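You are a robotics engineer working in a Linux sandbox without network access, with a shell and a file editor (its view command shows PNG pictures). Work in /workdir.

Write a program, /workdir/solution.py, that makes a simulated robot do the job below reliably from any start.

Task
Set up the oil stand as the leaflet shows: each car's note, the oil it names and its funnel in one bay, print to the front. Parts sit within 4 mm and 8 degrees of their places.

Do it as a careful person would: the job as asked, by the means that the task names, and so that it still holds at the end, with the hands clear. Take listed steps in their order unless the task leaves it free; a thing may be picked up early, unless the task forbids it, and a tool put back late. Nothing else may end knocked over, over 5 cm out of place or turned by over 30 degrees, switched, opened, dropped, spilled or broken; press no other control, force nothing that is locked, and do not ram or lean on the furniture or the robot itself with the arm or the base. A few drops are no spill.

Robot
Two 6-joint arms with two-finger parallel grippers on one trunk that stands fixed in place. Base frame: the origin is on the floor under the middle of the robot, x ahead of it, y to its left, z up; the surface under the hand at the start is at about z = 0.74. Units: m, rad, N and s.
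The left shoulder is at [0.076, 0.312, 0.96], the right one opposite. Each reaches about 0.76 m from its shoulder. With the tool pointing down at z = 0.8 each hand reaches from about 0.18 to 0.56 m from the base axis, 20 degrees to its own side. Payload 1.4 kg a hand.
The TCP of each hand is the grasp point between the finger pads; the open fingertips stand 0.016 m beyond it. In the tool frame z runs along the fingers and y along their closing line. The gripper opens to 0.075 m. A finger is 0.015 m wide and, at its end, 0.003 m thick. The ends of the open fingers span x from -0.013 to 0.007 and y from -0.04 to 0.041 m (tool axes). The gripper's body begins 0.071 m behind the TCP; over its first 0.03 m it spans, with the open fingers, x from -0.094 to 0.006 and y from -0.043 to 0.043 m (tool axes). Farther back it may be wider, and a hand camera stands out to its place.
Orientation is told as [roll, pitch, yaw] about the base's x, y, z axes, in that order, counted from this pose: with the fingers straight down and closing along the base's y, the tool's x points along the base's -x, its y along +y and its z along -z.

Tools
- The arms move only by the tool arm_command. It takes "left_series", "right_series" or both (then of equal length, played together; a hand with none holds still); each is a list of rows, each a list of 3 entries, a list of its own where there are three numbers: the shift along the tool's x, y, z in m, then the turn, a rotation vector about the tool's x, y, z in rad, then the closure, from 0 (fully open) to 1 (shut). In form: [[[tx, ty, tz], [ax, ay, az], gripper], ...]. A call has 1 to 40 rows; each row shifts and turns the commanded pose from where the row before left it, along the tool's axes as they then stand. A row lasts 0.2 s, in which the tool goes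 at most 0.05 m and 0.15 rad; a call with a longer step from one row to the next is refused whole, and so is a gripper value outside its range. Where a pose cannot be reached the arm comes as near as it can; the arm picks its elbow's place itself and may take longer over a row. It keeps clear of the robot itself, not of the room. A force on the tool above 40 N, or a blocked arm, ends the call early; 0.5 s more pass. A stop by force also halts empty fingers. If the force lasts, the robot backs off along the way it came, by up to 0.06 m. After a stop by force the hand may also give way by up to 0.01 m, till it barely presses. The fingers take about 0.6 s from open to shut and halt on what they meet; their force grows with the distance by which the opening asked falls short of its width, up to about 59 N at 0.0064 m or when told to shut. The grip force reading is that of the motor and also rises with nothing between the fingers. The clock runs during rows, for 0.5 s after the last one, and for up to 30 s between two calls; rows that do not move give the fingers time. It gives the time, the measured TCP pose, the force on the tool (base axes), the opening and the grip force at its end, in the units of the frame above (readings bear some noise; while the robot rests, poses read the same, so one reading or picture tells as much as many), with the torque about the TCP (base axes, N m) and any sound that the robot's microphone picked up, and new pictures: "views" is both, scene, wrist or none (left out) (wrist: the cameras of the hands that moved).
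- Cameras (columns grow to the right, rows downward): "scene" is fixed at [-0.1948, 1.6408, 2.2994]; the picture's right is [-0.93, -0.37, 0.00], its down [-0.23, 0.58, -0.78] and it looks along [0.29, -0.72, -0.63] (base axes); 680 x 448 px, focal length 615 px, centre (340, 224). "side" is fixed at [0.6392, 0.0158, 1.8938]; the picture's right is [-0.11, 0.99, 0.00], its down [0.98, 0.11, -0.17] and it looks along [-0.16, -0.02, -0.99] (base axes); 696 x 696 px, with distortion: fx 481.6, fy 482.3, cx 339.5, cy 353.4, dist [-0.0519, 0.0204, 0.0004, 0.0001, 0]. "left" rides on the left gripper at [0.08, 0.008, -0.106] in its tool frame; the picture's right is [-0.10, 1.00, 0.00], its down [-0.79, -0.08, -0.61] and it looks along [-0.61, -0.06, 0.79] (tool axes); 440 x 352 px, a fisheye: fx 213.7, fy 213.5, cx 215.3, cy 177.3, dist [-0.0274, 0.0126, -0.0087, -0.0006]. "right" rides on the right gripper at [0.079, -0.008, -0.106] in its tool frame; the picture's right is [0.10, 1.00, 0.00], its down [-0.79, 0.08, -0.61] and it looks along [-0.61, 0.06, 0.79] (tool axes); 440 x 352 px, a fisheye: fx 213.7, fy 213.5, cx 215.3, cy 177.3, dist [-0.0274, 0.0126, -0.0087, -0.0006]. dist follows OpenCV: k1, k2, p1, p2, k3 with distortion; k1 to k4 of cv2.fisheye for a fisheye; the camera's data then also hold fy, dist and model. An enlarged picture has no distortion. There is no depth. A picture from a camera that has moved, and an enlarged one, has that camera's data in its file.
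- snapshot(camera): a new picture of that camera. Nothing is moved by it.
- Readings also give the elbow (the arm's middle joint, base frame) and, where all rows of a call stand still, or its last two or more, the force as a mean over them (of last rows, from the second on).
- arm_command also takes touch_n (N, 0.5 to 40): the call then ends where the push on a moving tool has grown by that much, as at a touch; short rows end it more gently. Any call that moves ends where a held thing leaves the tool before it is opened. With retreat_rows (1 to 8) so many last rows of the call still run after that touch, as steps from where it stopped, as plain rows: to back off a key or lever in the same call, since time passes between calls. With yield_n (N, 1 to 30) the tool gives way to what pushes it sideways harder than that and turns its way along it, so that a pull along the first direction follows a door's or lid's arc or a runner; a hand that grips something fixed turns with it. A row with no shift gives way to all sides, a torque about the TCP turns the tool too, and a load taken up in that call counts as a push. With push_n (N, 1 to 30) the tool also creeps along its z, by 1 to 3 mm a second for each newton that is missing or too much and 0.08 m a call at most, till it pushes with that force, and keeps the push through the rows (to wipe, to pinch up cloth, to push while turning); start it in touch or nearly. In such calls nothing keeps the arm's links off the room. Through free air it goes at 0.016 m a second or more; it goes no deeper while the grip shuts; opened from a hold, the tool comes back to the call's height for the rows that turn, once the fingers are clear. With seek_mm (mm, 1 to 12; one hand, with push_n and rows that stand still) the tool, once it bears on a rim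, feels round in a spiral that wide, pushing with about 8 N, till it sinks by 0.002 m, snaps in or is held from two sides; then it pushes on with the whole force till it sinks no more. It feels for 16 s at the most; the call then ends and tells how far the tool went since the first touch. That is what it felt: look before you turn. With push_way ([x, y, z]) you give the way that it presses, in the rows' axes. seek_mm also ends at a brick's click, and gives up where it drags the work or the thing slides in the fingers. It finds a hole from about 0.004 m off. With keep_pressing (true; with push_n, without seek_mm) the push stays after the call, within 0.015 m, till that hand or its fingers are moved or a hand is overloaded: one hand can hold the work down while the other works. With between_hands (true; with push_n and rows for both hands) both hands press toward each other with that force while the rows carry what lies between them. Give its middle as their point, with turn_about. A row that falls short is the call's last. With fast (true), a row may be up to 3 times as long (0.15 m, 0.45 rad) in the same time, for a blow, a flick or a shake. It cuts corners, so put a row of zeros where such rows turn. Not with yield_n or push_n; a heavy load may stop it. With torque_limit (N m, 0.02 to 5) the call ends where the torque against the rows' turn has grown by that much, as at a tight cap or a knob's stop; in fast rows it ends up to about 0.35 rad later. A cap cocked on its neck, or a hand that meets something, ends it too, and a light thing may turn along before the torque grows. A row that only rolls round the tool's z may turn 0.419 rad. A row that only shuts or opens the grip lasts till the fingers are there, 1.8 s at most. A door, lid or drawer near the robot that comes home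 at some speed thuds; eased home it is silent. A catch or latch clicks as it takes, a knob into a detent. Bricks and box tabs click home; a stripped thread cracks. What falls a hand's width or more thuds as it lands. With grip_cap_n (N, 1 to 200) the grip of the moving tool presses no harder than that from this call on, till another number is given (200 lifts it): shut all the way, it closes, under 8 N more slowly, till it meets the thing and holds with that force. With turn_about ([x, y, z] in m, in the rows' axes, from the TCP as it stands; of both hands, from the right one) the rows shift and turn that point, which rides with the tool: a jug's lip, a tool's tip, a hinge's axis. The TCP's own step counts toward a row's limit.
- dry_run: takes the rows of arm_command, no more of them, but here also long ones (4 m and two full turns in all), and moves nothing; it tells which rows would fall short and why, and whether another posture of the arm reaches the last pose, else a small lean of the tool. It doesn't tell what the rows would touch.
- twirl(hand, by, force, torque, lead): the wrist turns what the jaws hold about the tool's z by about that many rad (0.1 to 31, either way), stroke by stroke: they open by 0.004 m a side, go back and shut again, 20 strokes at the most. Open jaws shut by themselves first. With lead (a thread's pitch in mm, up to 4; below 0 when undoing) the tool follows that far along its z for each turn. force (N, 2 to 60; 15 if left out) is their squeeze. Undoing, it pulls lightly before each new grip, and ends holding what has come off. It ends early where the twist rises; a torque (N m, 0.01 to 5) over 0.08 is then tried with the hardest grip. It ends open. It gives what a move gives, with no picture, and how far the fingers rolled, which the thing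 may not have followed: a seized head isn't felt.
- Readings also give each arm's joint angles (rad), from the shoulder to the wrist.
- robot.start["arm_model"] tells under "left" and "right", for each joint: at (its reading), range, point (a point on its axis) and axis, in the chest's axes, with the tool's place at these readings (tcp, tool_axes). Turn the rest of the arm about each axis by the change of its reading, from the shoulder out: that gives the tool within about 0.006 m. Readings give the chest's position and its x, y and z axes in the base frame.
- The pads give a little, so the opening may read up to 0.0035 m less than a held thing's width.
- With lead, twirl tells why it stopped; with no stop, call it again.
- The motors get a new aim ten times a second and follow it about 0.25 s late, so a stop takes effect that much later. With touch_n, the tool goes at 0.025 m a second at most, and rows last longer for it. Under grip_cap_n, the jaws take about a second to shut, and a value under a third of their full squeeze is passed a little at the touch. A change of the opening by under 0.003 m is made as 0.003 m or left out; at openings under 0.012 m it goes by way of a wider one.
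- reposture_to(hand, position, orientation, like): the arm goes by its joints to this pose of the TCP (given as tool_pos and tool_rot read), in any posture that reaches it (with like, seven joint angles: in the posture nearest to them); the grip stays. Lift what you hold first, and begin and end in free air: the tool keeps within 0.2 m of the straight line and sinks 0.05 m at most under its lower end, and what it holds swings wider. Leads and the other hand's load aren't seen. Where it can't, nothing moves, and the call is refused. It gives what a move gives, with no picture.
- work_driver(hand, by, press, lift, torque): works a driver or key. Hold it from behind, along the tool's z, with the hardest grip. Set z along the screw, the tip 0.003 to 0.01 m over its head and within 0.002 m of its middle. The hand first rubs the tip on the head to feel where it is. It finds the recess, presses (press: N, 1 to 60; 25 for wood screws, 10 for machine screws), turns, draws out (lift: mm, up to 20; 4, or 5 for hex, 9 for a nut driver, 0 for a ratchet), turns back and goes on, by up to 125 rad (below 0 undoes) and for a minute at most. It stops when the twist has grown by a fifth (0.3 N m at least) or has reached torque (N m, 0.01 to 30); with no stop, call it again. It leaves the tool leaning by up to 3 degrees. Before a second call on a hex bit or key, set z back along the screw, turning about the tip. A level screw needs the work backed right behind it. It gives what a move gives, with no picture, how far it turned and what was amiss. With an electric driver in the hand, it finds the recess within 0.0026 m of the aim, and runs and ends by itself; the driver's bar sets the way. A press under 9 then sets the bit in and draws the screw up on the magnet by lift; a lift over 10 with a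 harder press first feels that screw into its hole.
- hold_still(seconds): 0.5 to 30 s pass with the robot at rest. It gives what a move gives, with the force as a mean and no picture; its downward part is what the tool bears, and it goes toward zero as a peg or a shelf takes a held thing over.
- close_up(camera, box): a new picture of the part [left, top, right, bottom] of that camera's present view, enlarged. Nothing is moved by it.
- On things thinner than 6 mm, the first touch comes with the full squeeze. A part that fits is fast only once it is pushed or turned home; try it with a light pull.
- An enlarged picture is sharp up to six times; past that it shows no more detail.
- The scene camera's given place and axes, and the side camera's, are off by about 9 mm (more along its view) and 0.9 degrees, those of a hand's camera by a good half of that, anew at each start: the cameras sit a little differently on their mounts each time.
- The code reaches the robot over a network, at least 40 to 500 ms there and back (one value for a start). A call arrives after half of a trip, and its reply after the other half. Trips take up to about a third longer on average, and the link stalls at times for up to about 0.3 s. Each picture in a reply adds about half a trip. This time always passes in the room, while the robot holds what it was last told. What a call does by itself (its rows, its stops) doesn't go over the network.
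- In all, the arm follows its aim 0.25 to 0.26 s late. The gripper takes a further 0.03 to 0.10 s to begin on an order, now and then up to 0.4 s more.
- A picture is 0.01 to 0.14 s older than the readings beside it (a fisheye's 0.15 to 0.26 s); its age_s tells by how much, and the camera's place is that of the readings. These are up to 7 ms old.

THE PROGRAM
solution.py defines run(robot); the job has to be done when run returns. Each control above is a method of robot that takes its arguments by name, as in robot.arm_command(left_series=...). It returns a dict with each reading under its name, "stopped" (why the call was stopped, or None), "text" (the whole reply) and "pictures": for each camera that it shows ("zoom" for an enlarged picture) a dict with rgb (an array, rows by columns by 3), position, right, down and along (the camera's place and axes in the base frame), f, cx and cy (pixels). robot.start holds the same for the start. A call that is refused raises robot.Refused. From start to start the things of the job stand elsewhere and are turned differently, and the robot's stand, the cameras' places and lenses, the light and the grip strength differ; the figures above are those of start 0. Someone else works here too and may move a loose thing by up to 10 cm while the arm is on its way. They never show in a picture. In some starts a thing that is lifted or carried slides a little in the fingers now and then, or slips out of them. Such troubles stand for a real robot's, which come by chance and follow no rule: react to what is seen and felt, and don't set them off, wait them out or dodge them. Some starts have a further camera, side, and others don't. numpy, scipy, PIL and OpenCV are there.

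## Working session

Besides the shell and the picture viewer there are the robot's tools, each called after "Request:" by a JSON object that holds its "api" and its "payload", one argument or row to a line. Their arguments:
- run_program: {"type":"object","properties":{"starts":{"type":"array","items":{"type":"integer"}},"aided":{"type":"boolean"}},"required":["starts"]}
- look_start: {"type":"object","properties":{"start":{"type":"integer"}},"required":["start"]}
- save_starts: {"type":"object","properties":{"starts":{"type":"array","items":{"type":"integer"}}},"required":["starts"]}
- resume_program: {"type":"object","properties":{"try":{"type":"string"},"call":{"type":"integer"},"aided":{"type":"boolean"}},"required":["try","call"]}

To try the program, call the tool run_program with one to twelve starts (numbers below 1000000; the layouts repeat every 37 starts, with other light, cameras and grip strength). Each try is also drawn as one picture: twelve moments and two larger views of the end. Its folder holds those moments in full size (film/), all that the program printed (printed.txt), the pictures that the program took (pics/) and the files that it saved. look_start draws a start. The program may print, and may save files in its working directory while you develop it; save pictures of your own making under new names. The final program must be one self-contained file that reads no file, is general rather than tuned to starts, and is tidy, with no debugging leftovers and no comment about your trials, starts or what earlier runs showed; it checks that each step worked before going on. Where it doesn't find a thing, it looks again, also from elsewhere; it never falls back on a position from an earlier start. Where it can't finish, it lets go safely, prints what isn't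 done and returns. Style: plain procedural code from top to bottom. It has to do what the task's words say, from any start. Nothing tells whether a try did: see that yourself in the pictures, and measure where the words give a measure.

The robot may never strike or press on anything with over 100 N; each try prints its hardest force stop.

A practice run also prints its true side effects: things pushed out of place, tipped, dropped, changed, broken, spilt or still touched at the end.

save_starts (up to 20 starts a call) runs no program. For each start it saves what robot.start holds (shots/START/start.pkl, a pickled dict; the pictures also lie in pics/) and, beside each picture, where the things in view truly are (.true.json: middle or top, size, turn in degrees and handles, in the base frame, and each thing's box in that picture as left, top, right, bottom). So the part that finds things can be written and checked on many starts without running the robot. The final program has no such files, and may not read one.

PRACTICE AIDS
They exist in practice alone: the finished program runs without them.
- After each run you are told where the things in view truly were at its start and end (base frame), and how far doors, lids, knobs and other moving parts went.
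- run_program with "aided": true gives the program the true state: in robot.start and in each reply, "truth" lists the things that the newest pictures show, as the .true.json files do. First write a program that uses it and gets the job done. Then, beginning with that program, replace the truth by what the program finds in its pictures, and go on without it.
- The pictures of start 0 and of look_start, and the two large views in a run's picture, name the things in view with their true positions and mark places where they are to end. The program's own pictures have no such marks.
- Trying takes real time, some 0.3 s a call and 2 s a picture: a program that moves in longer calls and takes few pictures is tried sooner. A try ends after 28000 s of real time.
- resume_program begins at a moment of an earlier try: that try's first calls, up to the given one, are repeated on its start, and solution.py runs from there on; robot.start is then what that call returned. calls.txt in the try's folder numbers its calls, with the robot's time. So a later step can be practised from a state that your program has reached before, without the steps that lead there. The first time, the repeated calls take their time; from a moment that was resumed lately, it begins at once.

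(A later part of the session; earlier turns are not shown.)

View /workdir/runs/025_start17/film.png

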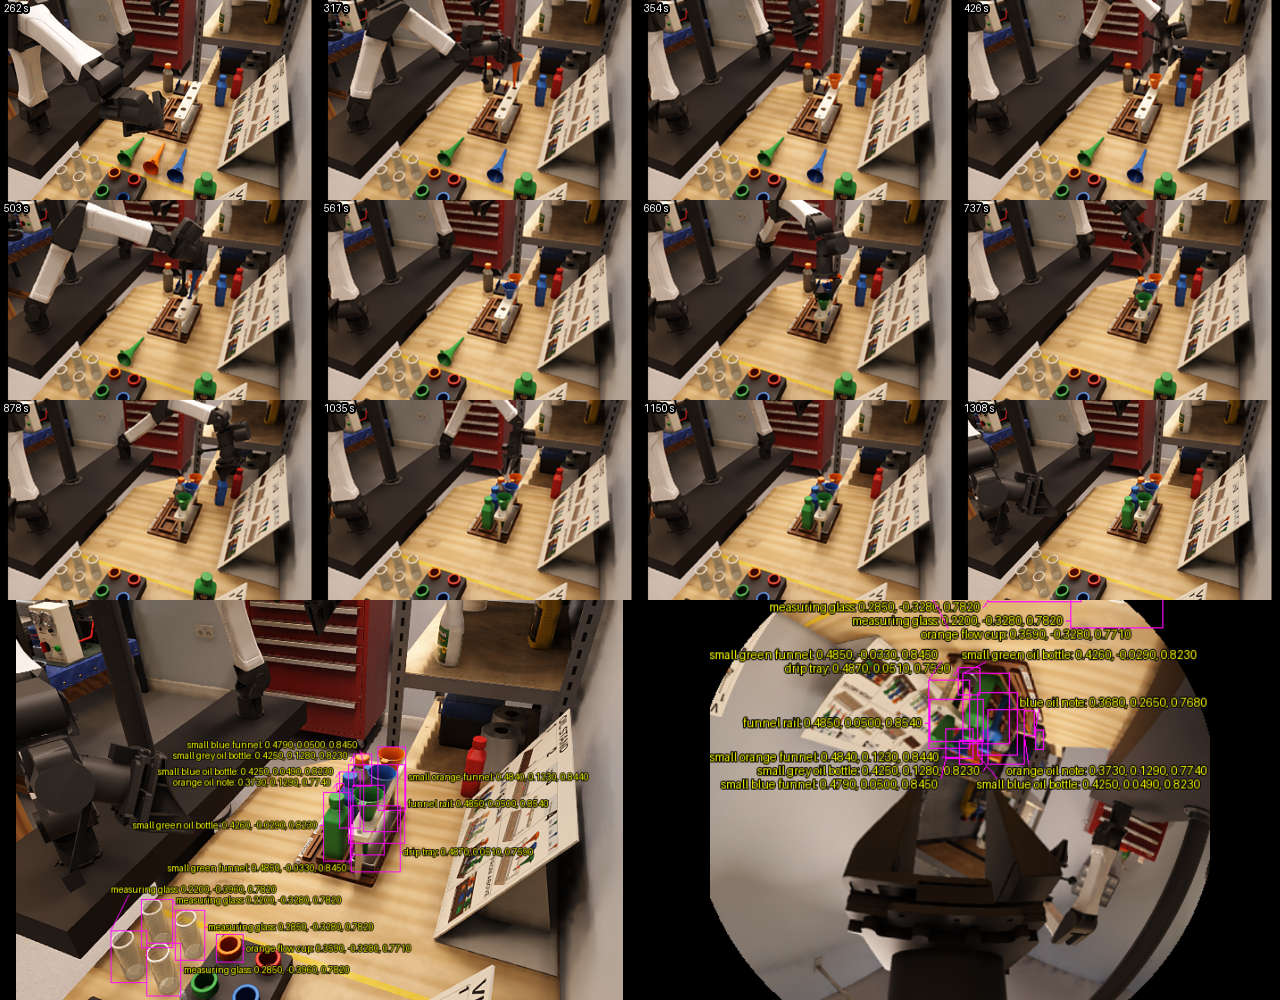

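```bash
cd /workdir && wc -l p_*.py d_*.py t_dev.py && cat p_geom.py p_shapes.py
```

```text
  104 p_calib.py
  197 p_find.py
  129 p_geom.py
  223 p_grasp.py
  159 p_job.py
  168 p_move.py
  163 p_plan.py
  243 p_shapes.py
  162 p_vision.py
   10 d_a.py
   25 d_b.py
   72 d_base.py
   10 d_r.py
    1 d_rr.py
   11 d_survey.py
  101 t_dev.py
 1778 total
from types import SimpleNamespace

import cv2
import numpy as np
from scipy.sparse.csgraph import dijkstra
from scipy.spatial.transform import Rotation

RANDOM = np.random.default_rng(1)

# ---------------------------------------------------------------- poses

X, Y, Z = np.eye(3)
DOWN = np.diag([-1.0, 1.0, -1.0])


def vec(*values):
    return np.array(values, float)


def unit(v):
    return v / np.maximum(np.linalg.norm(v, axis=-1, keepdims=True), 1e-12)


def pose(R=np.eye(3), p=(0.0, 0.0, 0.0)):
    R, p = np.asarray(R, float), np.asarray(p, float)
    T = np.zeros(np.broadcast_shapes(R.shape[:-2], p.shape[:-1]) + (4, 4))
    T[..., :3, :3], T[..., :3, 3], T[..., 3, 3] = R, p, 1.0
    return T


def shift(p):
    return pose(p=p)


def spin(w):
    return pose(Rotation.from_rotvec(w.reshape(-1, 3)).as_matrix().reshape(w.shape + (3,)))


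def turn(axis, angle):
    return spin(np.asarray(angle, float)[..., None] * axis)


def inv(T):
    R = np.swapaxes(T[..., :3, :3], -1, -2)
    return pose(R, -(R @ T[..., :3, 3:])[..., 0])


def apply(T, points):
    return points @ np.swapaxes(T[..., :3, :3], -1, -2) + T[..., None, :3, 3]


def rotvec(T):
    return Rotation.from_matrix(T[..., :3, :3].reshape(-1, 3, 3)).as_rotvec().reshape(T.shape[:-2] + (3,))


def step(d):
    """The pose of a shift d[:3] and a rotation vector d[3:]."""
    return pose(spin(d[..., 3:])[..., :3, :3], d[..., :3])


def unstep(T):
    return np.concatenate([T[..., :3, 3], rotvec(T)], -1)


def apart(A, B):
    """Distance and angle between poses."""
    d = unstep(inv(A) @ B)
    return np.linalg.norm(d[..., :3], axis=-1), np.linalg.norm(d[..., 3:], axis=-1)


def mesh(*axes):
    """Every combination of the given values, one array for each axis."""
    return [a.ravel() for a in np.meshgrid(*[np.asarray(a, float) for a in axes], indexing="ij")]


# ---------------------------------------------------------------- kinematics

SIDE = {"left": 1.0, "right": -1.0}
UPPER, FORE, FORE_BEND, WRIST = 0.264, 0.25224, 0.24017, 0.074
GRIP_POINT = vec(0.044, 0.0, 0.1663)
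LOW = vec(-2.5, -0.75, 0.30, -1.535, -1.53, -2.059)
HIGH = vec(2.5, 2.05, 3.05, 1.535, 1.53, 2.059)


def arm_root(hand):
    return vec(0.06, 0.3 * SIDE[hand], 0.96)


def joint_frames(hand, q):
    """Frames at the six joints and at the TCP. Joints: swing, three pitches, side bend, roll."""
    q = np.asarray(q, float)
    swing = shift(arm_root(hand)) @ turn(Z, q[..., 0])
    shoulder = swing @ shift(0.02 * X) @ turn(Y, q[..., 1])
    elbow = shoulder @ shift(UPPER * Z) @ turn(Y, q[..., 2] - FORE_BEND)
    pitch = elbow @ shift(FORE * Z) @ turn(Y, q[..., 3] + FORE_BEND - np.pi)
    bend = pitch @ shift(-WRIST * Z) @ turn(X, q[..., 4])
    roll = bend @ turn(Z, q[..., 5])
    return [swing, shoulder, elbow, pitch, bend, roll, roll @ pose(DOWN, DOWN @ GRIP_POINT)]


def forward(hand, q):
    return joint_frames(hand, q)[-1]


def inverse(hand, T):
    """Joint angles for tool poses, and how far (rad) they stay within the joints' ranges."""
    wrist = T[..., :3, 3] - T[..., :3, :3] @ GRIP_POINT - arm_root(hand)
    swing = np.arctan2(wrist[..., 1], wrist[..., 0])
    M = turn(Z, -swing)[..., :3, :3] @ T[..., :3, :3] @ DOWN
    pitch = np.arctan2(M[..., 0, 2], M[..., 2, 2])
    out = np.hypot(wrist[..., 0], wrist[..., 1]) - 0.02 + WRIST * np.sin(pitch)
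    up = wrist[..., 2] + WRIST * np.cos(pitch)
    cosine = (out ** 2 + up ** 2 - UPPER ** 2 - FORE ** 2) / (2 * UPPER * FORE)
    fold = np.arccos(np.clip(cosine, -1, 1))
    shoulder = np.arctan2(out, up) - np.arctan2(FORE * np.sin(fold), UPPER + FORE * np.cos(fold))
    elbow = fold + FORE_BEND
    q = np.stack([swing, shoulder, elbow, pitch - shoulder - elbow + np.pi,
                  -np.arcsin(np.clip(M[..., 1, 2], -1, 1)), np.arctan2(M[..., 1, 0], M[..., 1, 1])], -1)
    return q, np.minimum(q - LOW, HIGH - q).min(-1) - np.maximum(cosine - 1, 0)


def read_pose(reply, hand):
    return pose(Rotation.from_euler("xyz", reply[hand + "_tool_rot"]).as_matrix() @ DOWN, reply[hand + "_tool_pos"])


def read_joints(reply, hand):
    q, s = np.array(reply[hand + "_joint angles"]), SIDE[hand]
    return vec(-s * q[0], q[1], q[3], q[4], s * (q[5] - np.pi / 2), s * q[6])

# ---------------------------------------------------------------- shapes
# A shape has solids (boxes with rounded upright edges: middle, half sizes, radius), edges (point,
# tangent, way out, the two faces that meet there, the tone on the inner side) and marks (point,
# tone, weight: above zero where that tone should show, below zero where it should not).

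MM = 0.001

# A tone is the least of some ramps over a colour's redness, blueness and brightness (logarithms,
# reckoned against the bench) and a constant. It is about 0 on the bench and 1 on the thing.
RAMPS = {
    "light": [(0, 0, 2.9, 0)],
    "dark": [(0, 0, -2.9, 0)],
    "brown": [(6, 0, 0, -0.15), (0, 0, -2.5, 0.25), (-3, 0, 0, 2.9)],
    "white": [(0, 4.5, 0, -0.1), (0, 0, 2.9, 1), (5, 0, 0, 2.3)],
    "steel": [(0, 4.5, 0, -0.1), (5, 0, 0, 2.3)],
    "green": [(-3.3, -3.3, 0, 0), (-6, 0, 0, 0)],
    "blue": [(-1.7, 1.7, 0, -0.6)],
    "orange": [(0, -5, 0, 0), (8, 0, 3.2, -0.2), (9, 0, 0, 0), (0, 0, 0, 1.6)],
    "red": [(2.5, 0, 0, -1.3), (0, 2, 0, 1.6)],
    "grey": [(0, 0, -2.2, 0.1), (-6, 0, 0, 1.6), (5, 0, 0, 1.7)],
    "slate": [(0, 5.5, 0, 0.1), (0, 0, -2, 0.1), (5, 0, 0, 1.7)],
    "black": [(0, 0, -1.2, -0.3), (-5, 0, 0, 2)],
}
TONES = list(RAMPS)


def solid(x, y, z0, z1, hx, hy, radius=0.0):
    return vec(x, y, (z0 + z1) / 2, hx, hy, (z1 - z0) / 2, radius) * MM


def ring(hx, hy, radius, nx, ny, arc):
    """Corners of a rounded rectangle, anticlockwise."""
    points = []
    for k, count in enumerate((nx, ny, nx, ny)):
        signs = vec(*((1, 1), (-1, 1), (-1, -1), (1, -1), (1, 1))[k:k + 2])
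        angles = (k + np.linspace(0, 1, arc + 1)) * np.pi / 2
        first, second = signs * (hx - radius, hy - radius)
        bend = first + radius * np.c_[np.cos(angles), np.sin(angles)]
        points += [bend[:-1], bend[-1] + np.arange(count)[:, None] / max(count, 1) * (second - first)]
    return np.vstack(points)


def loft(sections, tone, at=(0, 0), pitch=5.0, arc=6):
    """Edges of a closed body through sections (z, half x, half y, corner radius), in mm."""
    sections = vec(*sections)
    nx, ny = np.ceil(2 * (sections[:, 1:3] - sections[:, 3:]).max(0) / pitch).astype(int)
    levels = [a + (b - a) * t for a, b in zip(sections, sections[1:])
              for t in np.linspace(0, 1, int(np.ceil((b[0] - a[0]) / pitch)), endpoint=False)] + [sections[-1]]
    V = np.array([np.insert(ring(*s[1:], nx, ny, arc) + at, 2, s[0], axis=1) for s in levels]) * MM
    W = np.roll(V, -1, 1)
    N = unit(np.cross(W[1:] - V[:-1], V[1:] - W[:-1]))
    lid = np.broadcast_to(Z, N[:1].shape)
    rows = []
    for a, b, n, m in ((V[:-1], V[1:], N, np.roll(N, 1, 1)),
                       (V, W, np.concatenate([-lid, N]), np.concatenate([N, lid]))):
        for front, back in ((n, m), (m, n)):
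            rows.append(np.concatenate([(a + b) / 2, unit(b - a), n + m, front, back], -1).reshape(-1, 15))
    rows = np.vstack(rows)
    rows = rows[(rows[:, 9:12] * rows[:, 12:15]).sum(1) < 0.9999]
    return np.insert(rows, 15, TONES.index(tone), axis=1)


def outline(x, y, z, hx, hy, radius, tone, pitch=5.0):
    """Edges of a rounded rectangle drawn on a face that looks up, in mm."""
    nx, ny = np.ceil(2 * vec(hx - radius, hy - radius) / pitch).astype(int)
    V = np.insert(ring(hx, hy, radius, nx, ny, int(np.ceil(radius / 2.5))) + (x, y), 2, z, axis=1) * MM
    W = np.roll(V, -1, 0)
    D = unit(W - V)
    return np.c_[(V + W) / 2, D, np.cross(D, Z), np.tile(vec(0, 0, 1, 0, 0, 0, TONES.index(tone)), (len(V), 1))]


def moved(edges, T):
    out = edges.copy()
    out[:, :15] = (edges[:, :15].reshape(-1, 5, 3) @ T[:3, :3].T).reshape(-1, 15)
    out[:, :3] += T[:3, 3]
    return out


def disc(z, radius):
    return z, radius, radius, radius


def hoop(z, hx, hy, radius, pitch=16.0):
    """Points round a rounded rectangle at a height."""
    nx, ny = np.ceil(2 * vec(hx - radius, hy - radius) / pitch).astype(int)
    return np.insert(ring(hx, hy, radius, nx, ny, int(np.ceil(1.6 * radius / pitch))), 2, z, axis=1)


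def marks(tone, weight, *points):
    points = np.vstack(points) * MM
    return np.c_[points, np.tile(vec(TONES.index(tone), weight / len(points)), (len(points), 1))]


def shape(solids, edges, tints):
    skin = [hoop(z, *s[[3, 4, 6]], 0.01) + (*s[:2], 0)
            for s in solids for z in s[2] + np.linspace(-1, 1, 2 + int(s[5] / 0.008)) * s[5]]
    return {"solids": np.array(solids), "edges": np.vstack(edges), "marks": np.vstack(tints), "skin": np.vstack(skin)}


# The stand's frame is the frame of the whole job. It lies on the bench under the middle of the
# stand's plate, x points to the back. Every part's own frame is parallel to it once the part is set.
BAY = {"orange": 78.0, "blue": 0.0, "green": -78.0}
PLATE, SLOT_X, POCKET_X, RAIL_X, POST_Y, POST_TOP = 10.4, -60.5, -10.5, 49.5, 123.0, 108.4


def stand_shape():
    solids = [solid(0, 0, 0, PLATE, 82.3, 132, 6), solid(SLOT_X, 0, 0, 20.9, 9, 117),
              solid(POCKET_X, 0, 0, 27.7, 28.8, 117), solid(RAIL_X, 0, 0, 16, 31.3, 117)]
    edges = [loft([(0, 82.3, 132, 6), (PLATE, 82.3, 132, 6)], "dark", pitch=7),
             outline(SLOT_X, 0, 20.9, 8.85, 116.7, 2, "light", 9),
             outline(POCKET_X, 0, 27.7, 28.8, 116.7, 2, "light", 7),
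             outline(RAIL_X, 0, 16, 31, 116.7, 2, "light", 9), outline(RAIL_X, 0, 16, 26.15, 104.3, 0, "dark", 7)]
    for y in BAY.values():
        edges += [outline(SLOT_X, y, 20.9, 1.75, 35, 0, "dark", 7), outline(POCKET_X, y, 27.7, 22.5, 30.5, 0, "dark"),
                  outline(-76.5, y, PLATE, 5.6, 31, 0, "light", 4)]
    for side in (-1, 1):
        y = side * POST_Y
        solids += [solid(RAIL_X, y, 0, POST_TOP, 7, 7, 7), solid(RAIL_X, y, 0, 125.4, 4, 4, 4)]
        edges += [outline(RAIL_X, y, POST_TOP, 7, 7, 7, "white"), outline(-75.5, side * 124, 11.4, 6, 6, 6, "light")]
    inside = np.vstack([hoop(10, 79, 129, 6), hoop(10, 74, 124, 6), hoop(10, 60, 110, 6, 30)])
    tints = [marks("brown", 1, inside[(inside[:, 0] > -68) | (np.abs(np.abs(inside[:, 1]) - 39) < 7)]),
             marks("brown", -1, hoop(3, 87, 137, 9), hoop(0, 94, 144, 14, 24), hoop(0, 108, 158, 20, 30))]
    return {**shape(solids, edges, tints), "hides_itself": True}


def tray_shape():
    tints = [marks("steel", 1, hoop(9, 13, 92, 0, 14)), marks("steel", -1, hoop(9, 33, 112, 0, 20), hoop(9, 9, 124, 0, 250))]
    edges = [outline(0, 0, 18, 24.3, 102.3, 6, "steel"), outline(0, 0, 18, 21.6, 99.6, 4, "dark")]
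    return shape([solid(0, 0, 0, 18, 24.5, 102.5, 6)], edges, tints)


def rail_shape():
    holes = [(y, 10.45) for y in BAY.values()] + [(y, 4.6) for y in (-POST_Y, POST_Y)]
    edges = [outline(0, 0, 12, 20, 133, 5.6, "white")] + [outline(0, y, 12, r, r, r, "dark") for y, r in holes]
    tints = [marks("white", 1, hoop(12, 15, 128, 0, 16)), marks("white", -0.7, hoop(6, 30, 143, 0, 24)),
             marks("white", -0.3, *[hoop(12, 4, 4, 0) + (0, y, 0) for y in BAY.values()])]
    return shape([solid(0, 0, 0, 12, 20, 133, 5.6)], edges, tints)


FUNNEL = [disc(0, 4.25), disc(86, 9.65), disc(139, 25.15), disc(142, 27.6)]
TAB = np.c_[tuple(mesh(np.linspace(-11.2, 11.2, 9), (-31.5, -34, -36.5), [141]))] * MM


def funnel_shape(tone):
    """Its frame lies in the tip, z points to the mouth, the tab to -y."""
    def hoops(heights, grow, pitch):
        return [hoop(*disc(z, np.interp(z, *vec(*FUNNEL).T[:2]) + grow), pitch) for z in heights]
    solids = [solid(0, 0, low, *disc(high, r)) for low, high, r in
              ((0, 40, 6.5), (40, 88, 10), (88, 106, 15), (106, 124, 21), (124, 142, 28))]
    tints = [marks(tone, 1, *hoops((6, 25, 45, 65, 85), -4, 30), *hoops((105, 122, 137), -5, 16)),
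             marks(tone, -1, *hoops((5, 35, 65, 90, 115, 138), 9, 30), [(0, 0, -10)] * 3, hoop(*disc(156, 20), 30))]
    tab = loft([(140.2, 7, 7, 2), (142, 7, 7, 2)], tone, (0, -31.1), 1.5, 2)
    cone, lip = (loft(sections, tone, pitch=4, arc=8) for sections in (FUNNEL[:3], [disc(139, 26.7), FUNNEL[3]]))
    edges = [cone[cone[:, 2] < 0.138], lip[lip[:, 2] > 0.141], tab[tab[:, 1] < -0.029]]
    return shape(solids + [solid(0, -32, 139, 142, 7, 6)], edges, tints)


def bottle_shape(tone, cap):
    """Its label looks to -x."""
    body = loft([(0, 17.5, 25.5, 10), (3.5, 21, 29, 12.5), (100, 21, 29, 12.5), (105, 20.1, 28, 11.5), disc(119.5, 10.5)], tone)
    body = body[((body[:, 9:12] * body[:, 12:15]).sum(1) > 0.3) & (body[:, 2] < 0.117) | (body[:, 2] < 1e-4)]
    solids = [solid(0, 0, 0, 106, 21, 29, 12), solid(0, 0, 106, 114, 17, 22, 12), solid(0, 0, 114, 146, 15, 15, 15)]
    tints = [marks(tone, 0.5, *[hoop(z, 16, 24, 10, 20) for z in (9, 22, 100)]),
             marks(cap, 0.5, hoop(*disc(133, 10)), hoop(*disc(142, 10))),
             marks(cap, -0.5, *[hoop(z, 29, 37, 18, 30) for z in (2, 50, 100)]), marks(cap, -0.5, hoop(*disc(146, 24)))]
    shoulder = outline(0, 0, 105, 20.1, 28, 11.5, "light", 4)
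    shoulder[:, 9:12] = shoulder[:, 6:9]
    label = moved(outline(61, 0, 21, 32, 19.5, 0, "brown"), turn(Y, -np.pi / 2))
    return shape(solids, [body, shoulder, label, loft([disc(128.5, 14.9), disc(145.3, 14.9)], cap, pitch=4)], tints)


def note_shape(tone):
    """Its print looks to -x."""
    def border(half, top, low):
        return [(0, y, top) for y in np.linspace(-half, half, 9)] + [(0, y, z) for y in (-half, half) for z in range(low, 46, 8)]
    edges = loft([(0, 1, 34, 0), (48, 1, 34, 0)], tone, pitch=3, arc=0)
    tints = [marks(tone, 1, border(32.3, 46.2, 14)), marks(tone, -1, border(40, 56, 20))]
    return shape([solid(0, 0, 0, 48, 1, 34)], [edges], tints)


def rack_shape():
    tints = [marks("slate", 1, hoop(12, 49, 37, 0, 12)), marks("slate", -1, hoop(3, 64, 52, 0, 16))]
    return shape([solid(0, 0, 0, 14, 54, 42, 4)], [loft([(0, 54, 42, 4), (14, 54, 42, 4)], "dark")], tints)


def neighbours():
    """Room to be kept out of: the bench, the two leaflets, the viscosity rig and the shelf."""
    def leaflet(x, y):
        return [(shift(vec(x, y, 0) * MM) @ turn(Y, 0.5), np.array([solid(25, 0, 0, 305, 25, 218)])),
                (np.eye(4), np.array([solid(x + 100, y, 0, 8, 100, 218)]))]
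    rig = [solid(-185, -600, 0, 86, 85, 240), solid(-42, -412, 0, 57, 62, 61), solid(-130, -800, 0, 180, 160, 290)]
    shelf = shift(vec(-45, 435, 0) * MM) @ turn(Z, -0.285), np.array([solid(200, 400, -700, 1000, 215, 400)])
    return [(np.eye(4), np.array([solid(0, 0, -50, 0, 900, 1200)])), (np.eye(4), np.array(rig)), shelf,
            *leaflet(198, -10), *leaflet(132, -657)]


# ---------------------------------------------------------------- the hand

# Sections of a finger in the tool's frame: z, back edge, thickness, gap of the back edge off the pad.
FINGER = vec((13.7, -5.3, 2.54, 0), (6.7, -11, 3.92, 0.05), (-1.3, -18.05, 5.34, 0.22), (-11.3, -27.15, 7.02, 0.76),
             (-23.3, -37.9, 11.74, 1.5), (-35.3, -49.1, 16.91, 2.28), (-45.3, -66, 21, 2), (-50, -94, 26, 2),
             (-66, -94, 26, 2)) * MM
FINGER_FRONT, FINGER_TIP, OPENING = 0.0074, 0.016, 0.075


def finger_sections(heights):
    return np.array([np.interp(-heights, -FINGER[:, 0], column) for column in FINGER.T[1:]])


def finger_shape(width):
    """The outlines of the fingers as the hand's camera sees them."""
    z = np.linspace(0.013, -0.035, 25)
    back, thick, gap = finger_sections(z)
    edges, tints = [], []
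    for side in (-1, 1):
        for x, y, way in ((FINGER_FRONT + 0 * z, thick, side * Y), (back, gap, -side * Y)):
            V = np.c_[x, side * (width / 2 + y), z]
            edges.append(np.c_[(V[1:] + V[:-1]) / 2, unit(V[1:] - V[:-1]),
                               np.tile([*way, *X, 0, 0, 0, TONES.index("black")], (len(z) - 1, 1))])
            tints += [marks("black", 0.2, (V[3::2] - 0.0015 * way) / MM), marks("black", -0.2, (V[::2] + 0.003 * way) / MM)]
        tints += [marks("black", weight, [(1, side * (width / 2 + 0.001) / MM, z)]) for weight, z in ((0.1, 12), (-0.1, 22))]
    return {"edges": np.vstack(edges), "marks": np.vstack(tints)}


def hand_hulls(width):
    """Sets of points whose convex hulls cover the hand."""
    z = np.r_[FINGER_TIP, FINGER[:, 0]]
    back, thick, _ = finger_sections(z)
    hulls = [np.array([(x, side * (width / 2 + y), z[j]) for j in (i, i + 1)
                       for x in (FINGER_FRONT, back[j]) for y in (0, thick[j])])
             for side in (-1, 1) for i in range(len(z) - 1)]
    return hulls + [np.c_[tuple(mesh((-0.094, -0.04, 0.01), np.linspace(-0.05, 0.05, 5), (-0.06, -0.1, -0.14)))]]


def hand_balls(width):
    """Balls (middle, radius) that fill the hand. They are a little larger the farther back they lie."""
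    z = vec(14.7, 10, 5, 0, -6, -13, -21, -31, -43, -56) * MM
    balls = [(x, side * (width + thick) / 2, height, thick / 2 + 0.05 * (FINGER_TIP - height))
             for height, back, thick, _ in zip(z, *finger_sections(z)) for side in (-1, 1)
             for x in np.linspace(back + thick / 2, FINGER_FRONT - thick / 2, 5)]
    body = np.c_[tuple(mesh(np.linspace(-82, -6, 5), np.linspace(-32, 32, 4), [-78], [20]))]
    rest = vec((-44, 0, -105, 36), (-44, 0, -135, 36), (0, 0, -112, 22), (28, 0, -120, 22), (55, 0, -122, 24), (82, 0, -112, 30))
    return np.vstack([balls, body * MM, rest * MM])
```

```bash
cd /workdir && cat p_vision.py p_calib.py
```

```text
# ---------------------------------------------------------------- pictures

TONE_TABLE = np.array([(ramps * 4)[:4] for ramps in RAMPS.values()], np.float32)


def to_pixels(pic, v):
    """Pixels of points given in a hand camera's frame."""
    r = np.maximum(np.hypot(v[..., 0], v[..., 1]), 1e-9)
    angle = np.arctan2(r, v[..., 2])
    a, k = np.minimum(angle, 1.3) ** 2, pic.dist
    scale = angle * (1 + a * (k[0] + a * (k[1] + a * (k[2] + a * k[3])))) / r
    return np.stack([v[..., i] * scale * pic.focal[i] + pic.centre[i] for i in (0, 1)], -1)


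def project(pic, points):
    return to_pixels(pic, (points - pic.T[:3, 3]) @ pic.T[:3, :3])


def sample(image, uv):
    flat = uv.reshape(-1, uv.shape[-2], 2).astype(np.float32)
    parts = [cv2.remap(image, flat[i:i + 30000], None, cv2.INTER_LINEAR) for i in range(0, len(flat), 30000)]
    return np.concatenate(parts).reshape(uv.shape[:-1] + image.shape[2:]).astype(np.float32)


def tone_of(pic, colours, tones):
    """How much each colour is of the tone beside it."""
    r, g, b = np.moveaxis(np.log(colours / pic.bench + 0.05), -1, 0)
    return np.minimum.reduce([(r - g) * ramp[..., 0] + (b - g) * ramp[..., 1] + g * ramp[..., 2] + ramp[..., 3]
                              for ramp in np.moveaxis(TONE_TABLE[tones.astype(int)], -2, 0)])


def new_picture(raw):
    """A picture with its lens. Its `free` pixels are those that show the room."""
    rgb = cv2.GaussianBlur(np.asarray(raw["rgb"], np.uint8), (0, 0), 0.7)
    pic = SimpleNamespace(rgb=rgb, dist=[float(k) for k in raw["dist"]], focal=(raw["f"], raw["fy"]),
                          centre=(raw["cx"] - 0.5, raw["cy"] - 0.5), free=np.zeros(rgb.shape[:2], np.uint8))
    v, u = np.indices(pic.free.shape)
    pic.free[2:-2, 2:-2] = (np.hypot(u - raw["cx"], v - raw["cy"]) < 1.04 * raw["f"])[2:-2, 2:-2]
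    return pic


def blot(pic, hulls, brush=7):
    """The picture without what these hulls of points cover."""
    cover = np.zeros_like(pic.free)
    for points in hulls:
        cv2.fillConvexPoly(cover, cv2.convexHull(np.round(project(pic, points)).astype(np.int32)), 1)
    return SimpleNamespace(**{**vars(pic), "free": pic.free * (1 - cv2.dilate(cover, np.ones((brush, brush), np.uint8)))})


def blocked(points, eye, bodies, grow=0.0):
    """Which points lie, seen from the eye, behind one of the bodies (pairs of pose and solids)."""
    hidden = np.zeros(len(points), bool)
    for T, solids in bodies:
        p, e = apply(inv(T), points), apply(inv(T), eye.reshape(-1, 3))
        ray = unit(e - p) + 1e-12
        start = (p + 0.002 * ray)[:, None] - solids[:, :3]
        half = solids[:, 3:6] + grow
        a, b = (-half - start) / ray[:, None], (half - start) / ray[:, None]
        enter, leave = np.minimum(a, b).max(-1), np.maximum(a, b).min(-1)
        hidden |= ((leave > np.maximum(enter, 0)) & (enter < np.linalg.norm(e - p, axis=1)[:, None])).any(1)
    return hidden


def likeness(pics, tints, poses, others=(), least_share=1.0):
    """For each pose, how well the marks agree with the pictures: up to 1, about 0 for no such thing.

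    Marks that no picture shows count as undecided, as far as fewer than the least share of them are shown."""
    scores, weights = [], tints[:, 4]
    for some in np.array_split(poses, 1 + len(poses) * len(tints) // 100000):
        points, total, seen = apply(some, tints[:, :3]).astype(np.float32), 0, 0
        for pic in pics:
            uv = project(pic, points)
            free = sample(pic.free, uv) * ~blocked(points[0], pic.T[:3, 3], others)
            total = total + free * (np.clip(tone_of(pic, sample(pic.rgb, uv), tints[:, 3]), 0, 1) - 0.5)
            seen = seen + free
        needed = np.maximum(seen, min(len(pics), 2))
        scores.append((total / needed) @ weights / np.maximum((seen / needed) @ np.abs(weights) / np.abs(weights).sum(), least_share))
    return np.concatenate(scores)


def home_in(pics, tints, T, spread, about=None, count=300):
    """The pose near T, within about `spread` in the frame `about`, where the marks agree best."""
    about = T if about is None else about
    own, mean, root = inv(about) @ T, np.zeros(6), np.eye(6)
    for _ in range(7):
        x = mean + RANDOM.normal(size=(count, 6)) @ root
        score = likeness(pics, tints, about @ step(x * spread) @ own) - 0.01 * (x ** 2).sum(1)
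        best = x[np.argsort(-score)[:24]]
        mean, root = best.mean(0), np.linalg.cholesky(1.3 * np.cov(best.T) + 1e-4 * np.eye(6)).T
    return about @ step(mean * spread) @ own


def seen_edges(pic, form, T, others):
    """The edges of a shape that a picture should show: points, pixels, outward normals, tones."""
    eye = pic.T[:3, 3]
    E = form["edges"]
    view = apply(inv(T), eye[None]) - E[:, :3]
    E = moved(E[((E[:, 9:12] * view).sum(1) > 0) & ((E[:, 12:15] * view).sum(1) <= 0)], T)
    plane = np.cross(E[:, 3:6], unit(eye - E[:, :3]))
    uv = project(pic, E[:, :3])
    keep = np.linalg.norm(plane, axis=1) > 0.45
    if keep.any():
        keep &= sample(pic.free, uv[None])[0] > 0
    keep[keep] = ~blocked(E[keep, :3], eye, others, 0.0015)
    if form.get("hides_itself"):
        keep[keep] = ~blocked(E[keep, :3], eye, [(T, form["solids"])], -0.0005)
    E, plane, uv = E[keep], plane[keep], uv[keep]
    normal = unit(project(pic, E[:, :3] + 1e-4 * E[:, 3:6]) - uv)[:, ::-1] * (1, -1)
    outward = plane * np.sign((plane * E[:, 6:9]).sum(1))[:, None]
    normal *= np.sign(((project(pic, E[:, :3] + 1e-4 * outward) - uv) * normal).sum(1))[:, None]
    return E[:, :3], uv, normal, E[:, 15]


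def find_edges(pic, uv, normal, tones, reach):
    """Along each normal: how far off the likeliest edge of the right colour is, and how clear it is."""
    t = np.arange(-reach - 2.0, reach + 2.1, 0.5 if reach < 6 else 1.0)
    gap = int(round(1 / (t[1] - t[0])))
    line = uv[:, None] + t[:, None] * normal[:, None]
    side = (normal[:, ::-1] * (1, -1))[:, None]
    colour = sum(sample(pic.rgb, line + s * side) for s in (-1, 0, 1)) / 3
    tone = tone_of(pic, colour, tones[:, None])
    middle = slice(2 * gap, -2 * gap)
    slope = np.linalg.norm(colour[:, 3 * gap:-gap] - colour[:, gap:-3 * gap], axis=-1)
    clear = np.clip(tone[:, :-4 * gap] - tone[:, 4 * gap:], 0, 1) * np.clip((slope - 3) / 12, 0, 1)
    clear *= sample(pic.free, line[:, middle])
    clear[:, 1:-1] *= (slope[:, 1:-1] >= slope[:, 2:]) & (slope[:, 1:-1] >= slope[:, :-2])
    t = t[middle]
    k = 1 + (clear * np.exp(-(t / reach) ** 2))[:, 1:-1].argmax(1)
    rows = np.arange(len(k))
    a, b, c = slope[rows, k - 1], slope[rows, k], slope[rows, k + 1]
    return t[k] + np.clip(0.5 * (a - c) / np.minimum(a - 2 * b + c, -1e-6), -1, 1) / gap, clear[rows, k]


def fit(pics, form, T, spread, about=None, others=(), reaches=(6, 4, 3, 2, 2)):
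    """Lay a shape's edges on those in the pictures. It may move by about `spread` in the frame `about`.

    Gives the pose, the share of its edges that were met, their number, and the information matrix."""
    about = T if about is None else about
    own, x = inv(about) @ T, np.zeros(6)
    for reach in reaches:
        frame, found = about @ step(x * spread), []
        for pic in pics:
            points, uv, normal, tones = seen_edges(pic, form, frame @ own, others)
            if len(points):
                offset, clear = find_edges(pic, uv, normal, tones, reach)
                found.append((pic, apply(inv(frame), points), uv + offset[:, None] * normal, normal, clear))
        if sum(len(f[1]) for f in found) < 8:
            return SimpleNamespace(T=T, met=0.0, count=0, info=np.zeros((6, 6)))
        clear = np.concatenate([f[4] for f in found])
        for width in (1.0, 0.7, 0.5):
            trials = about @ step((x + np.vstack([np.zeros(6), 1e-3 * np.eye(6)])) * spread)
            miss = np.hstack([((project(pic, apply(trials, points)) - goal) * normal).sum(-1)
                              for pic, points, goal, normal, _ in found])
            J = (miss[1:] - miss[0]).T * 1e3
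            weight = clear / (1 + (miss[0] / (width * max(reach - 0.7, 1))) ** 2) ** 2
            weight *= min(1, 80 / max(weight.sum(), 1)) / (0.3 * reach) ** 2
            H = J.T @ (J * weight[:, None])
            x -= np.linalg.solve(H + np.eye(6), J.T @ (weight * miss[0]) + x)
    met = np.minimum(2 * clear, 1) * np.exp(-(miss[0] / 1.2) ** 2)
    return SimpleNamespace(T=about @ step(x * spread) @ own, met=met.mean(), count=len(met), info=H / np.outer(spread, spread))


# ---------------------------------------------------------------- where the hands truly are
# The joint readings are off by some degrees. Every picture of the stand tells where the hand truly
# was, and a model of the arm (place of its base, joint offsets, slack at the tool) is fitted to that.

AHEAD = vec(0.48, 0.0, 0.74)
MODEL_SPREAD = vec(0.08, 0.1, 0.01, 0.005, 0.005, 0.05, 0.02, 0.02, 0.02, 0.055, 0.045, 0.035,
                   0.0007, 0.0007, 0.0007, 0.005, 0.005, 0.005)
MODEL_SLACK = vec(0.0007, 0.0007, 0.0007, 0.003, 0.003, 0.003)
STAND, BENCH_SPOTS = stand_shape(), np.c_[tuple(mesh(np.arange(-0.26, 0.17, 0.01), np.arange(-0.3, 0.3, 0.01), [0]))]


def new_arm(start, hand):
    raw = start["pictures"][hand]
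    U, _, V = np.linalg.svd(np.c_[raw["right"], raw["down"], raw["along"]])
    aim = read_pose(start, hand)
    return SimpleNamespace(hand=hand, aim=aim, q=read_joints(start, hand), closure=0.0, width=start[hand + "_gripper_width"],
                           mount=inv(aim) @ pose(U @ V, raw["position"]), mounts=[], model=np.zeros(18), sightings=[],
                           bias=np.eye(4), sag=np.zeros(6), held=None)


def base_of(model):
    return step(model[..., :6]) @ shift(-AHEAD)


def modelled(hand, model, q):
    return base_of(model) @ forward(hand, q + model[..., 6:12]) @ step(model[..., 12:])


def tool_at(arm, q):
    """The tool's true pose at these joint readings."""
    return arm.bias @ modelled(arm.hand, arm.model, q)


def joints_for(arm, T):
    """The readings at which the tool is truly at T, and how far they stay within the joints' ranges."""
    q, room = inverse(arm.hand, inv(arm.bias @ base_of(arm.model)) @ T @ inv(step(arm.model[12:])))
    q = q - arm.model[6:12]
    return q, np.minimum(room, np.minimum(q - LOW, HIGH - q).min(-1))


def refit_model(arm):
    q, seen, root = (np.array(column) for column in zip(*arm.sightings))
    x = arm.model / MODEL_SPREAD
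    for width in (30, 10, 5, 4):
        models = (x + np.vstack([np.zeros(18), 1e-3 * np.eye(18)])) * MODEL_SPREAD
        miss = (root @ unstep(inv(seen) @ modelled(arm.hand, models[:, None], q))[..., None])[..., 0]
        miss = (miss / np.sqrt(1 + (miss[0] ** 2).sum(1) / width ** 2)[:, None]).reshape(19, -1)
        J = (miss[1:] - miss[0]).T * 1e3
        x -= np.linalg.solve(J.T @ J + np.eye(18), J.T @ miss[0] + x)
    arm.model = x * MODEL_SPREAD


def place_picture(arm, pic, tool):
    """Give a picture the tool's pose, and read the bench's colour from it."""
    pic.tool, pic.T = tool, tool @ arm.mount
    uv = project(pic, BENCH_SPOTS[(np.abs(BENCH_SPOTS[:, :2]) > (0.09, 0.14)).any(1)])[None]
    colours = sample(pic.rgb, uv)[sample(pic.free, uv) > 0]
    if len(colours) > 30:
        arm.bench = np.maximum(np.median(colours, 0), 10)
    pic.bench = arm.bench


def fit_mount(arm, pic):
    """Correct the camera's place on the hand by the outlines of the fingers."""
    form, spread = finger_shape(arm.width), vec(0.006, 0.006, 0.006, 0.008, 0.008, 0.008)
    T = pic.tool
    if not arm.mounts:
        T = home_in([pic], form["marks"], T, spread * vec(1, 1, 1, 0, 0, 0), pic.T, 600)
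    found = fit([pic], form, T, spread, T @ inv(pic.tool) @ pic.T, reaches=(5, 4, 3, 2, 2, 2))
    if found.met > 0.6:
        arm.mounts.append(inv(found.T) @ pic.T)
        mount = arm.mount @ step(unstep(inv(arm.mount) @ np.array(arm.mounts)).mean(0))
        arm.sightings = [(q, seen @ arm.mount @ inv(mount), root) for q, seen, root in arm.sightings]
        arm.mount = mount


def sight_stand(arm, pic, others):
    """Find the stand in a picture, and let the arm's model learn from it."""
    def trial(T, spread, reaches):
        found = fit([pic], STAND, T, spread, pic.tool, others, reaches)
        return found if found.count > 40 else SimpleNamespace(met=0.0)
    near, far = vec(0.004, 0.004, 0.004, 0.02, 0.02, 0.02), vec(0.012, 0.012, 0.012, 0.06, 0.06, 0.06)
    wide = vec(0.06, 0.08, 0.01, 0.04, 0.04, 0.1) / (1 + min(len(arm.sightings), 4))
    found = trial(np.eye(4), near, (6, 4, 3, 2, 2))
    for _ in range(2 if arm.sightings else 5):
        if found.met < 0.58 and (found.met < 0.45 or len(arm.sightings) < 4):
            T = home_in([pic], STAND["marks"], np.eye(4), wide, count=1000)
            found = max(found, trial(T, far, (8, 6, 5, 4, 3, 3, 2, 2)), key=lambda f: f.met)
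    pic.met = found.met
    if found.met > 0.42:
        pic.seen = inv(found.T) @ pic.T
        pic.info = np.linalg.inv(np.linalg.inv(found.info + 1e-3 * np.eye(6)) + np.diag(MODEL_SLACK ** 2))
        arm.sightings.append((pic.q, pic.seen @ inv(arm.mount), np.linalg.cholesky(pic.info).T))
        refit_model(arm)


def best_tool(arm, pic):
    """Where the tool was for a picture, by the arm's model and the stand in that picture together."""
    tool = modelled(arm.hand, arm.model, pic.q)
    if pic.seen is None:
        return tool
    return tool @ step(MODEL_SLACK ** 2 * (pic.info @ unstep(inv(tool) @ pic.seen @ inv(arm.mount))))
```

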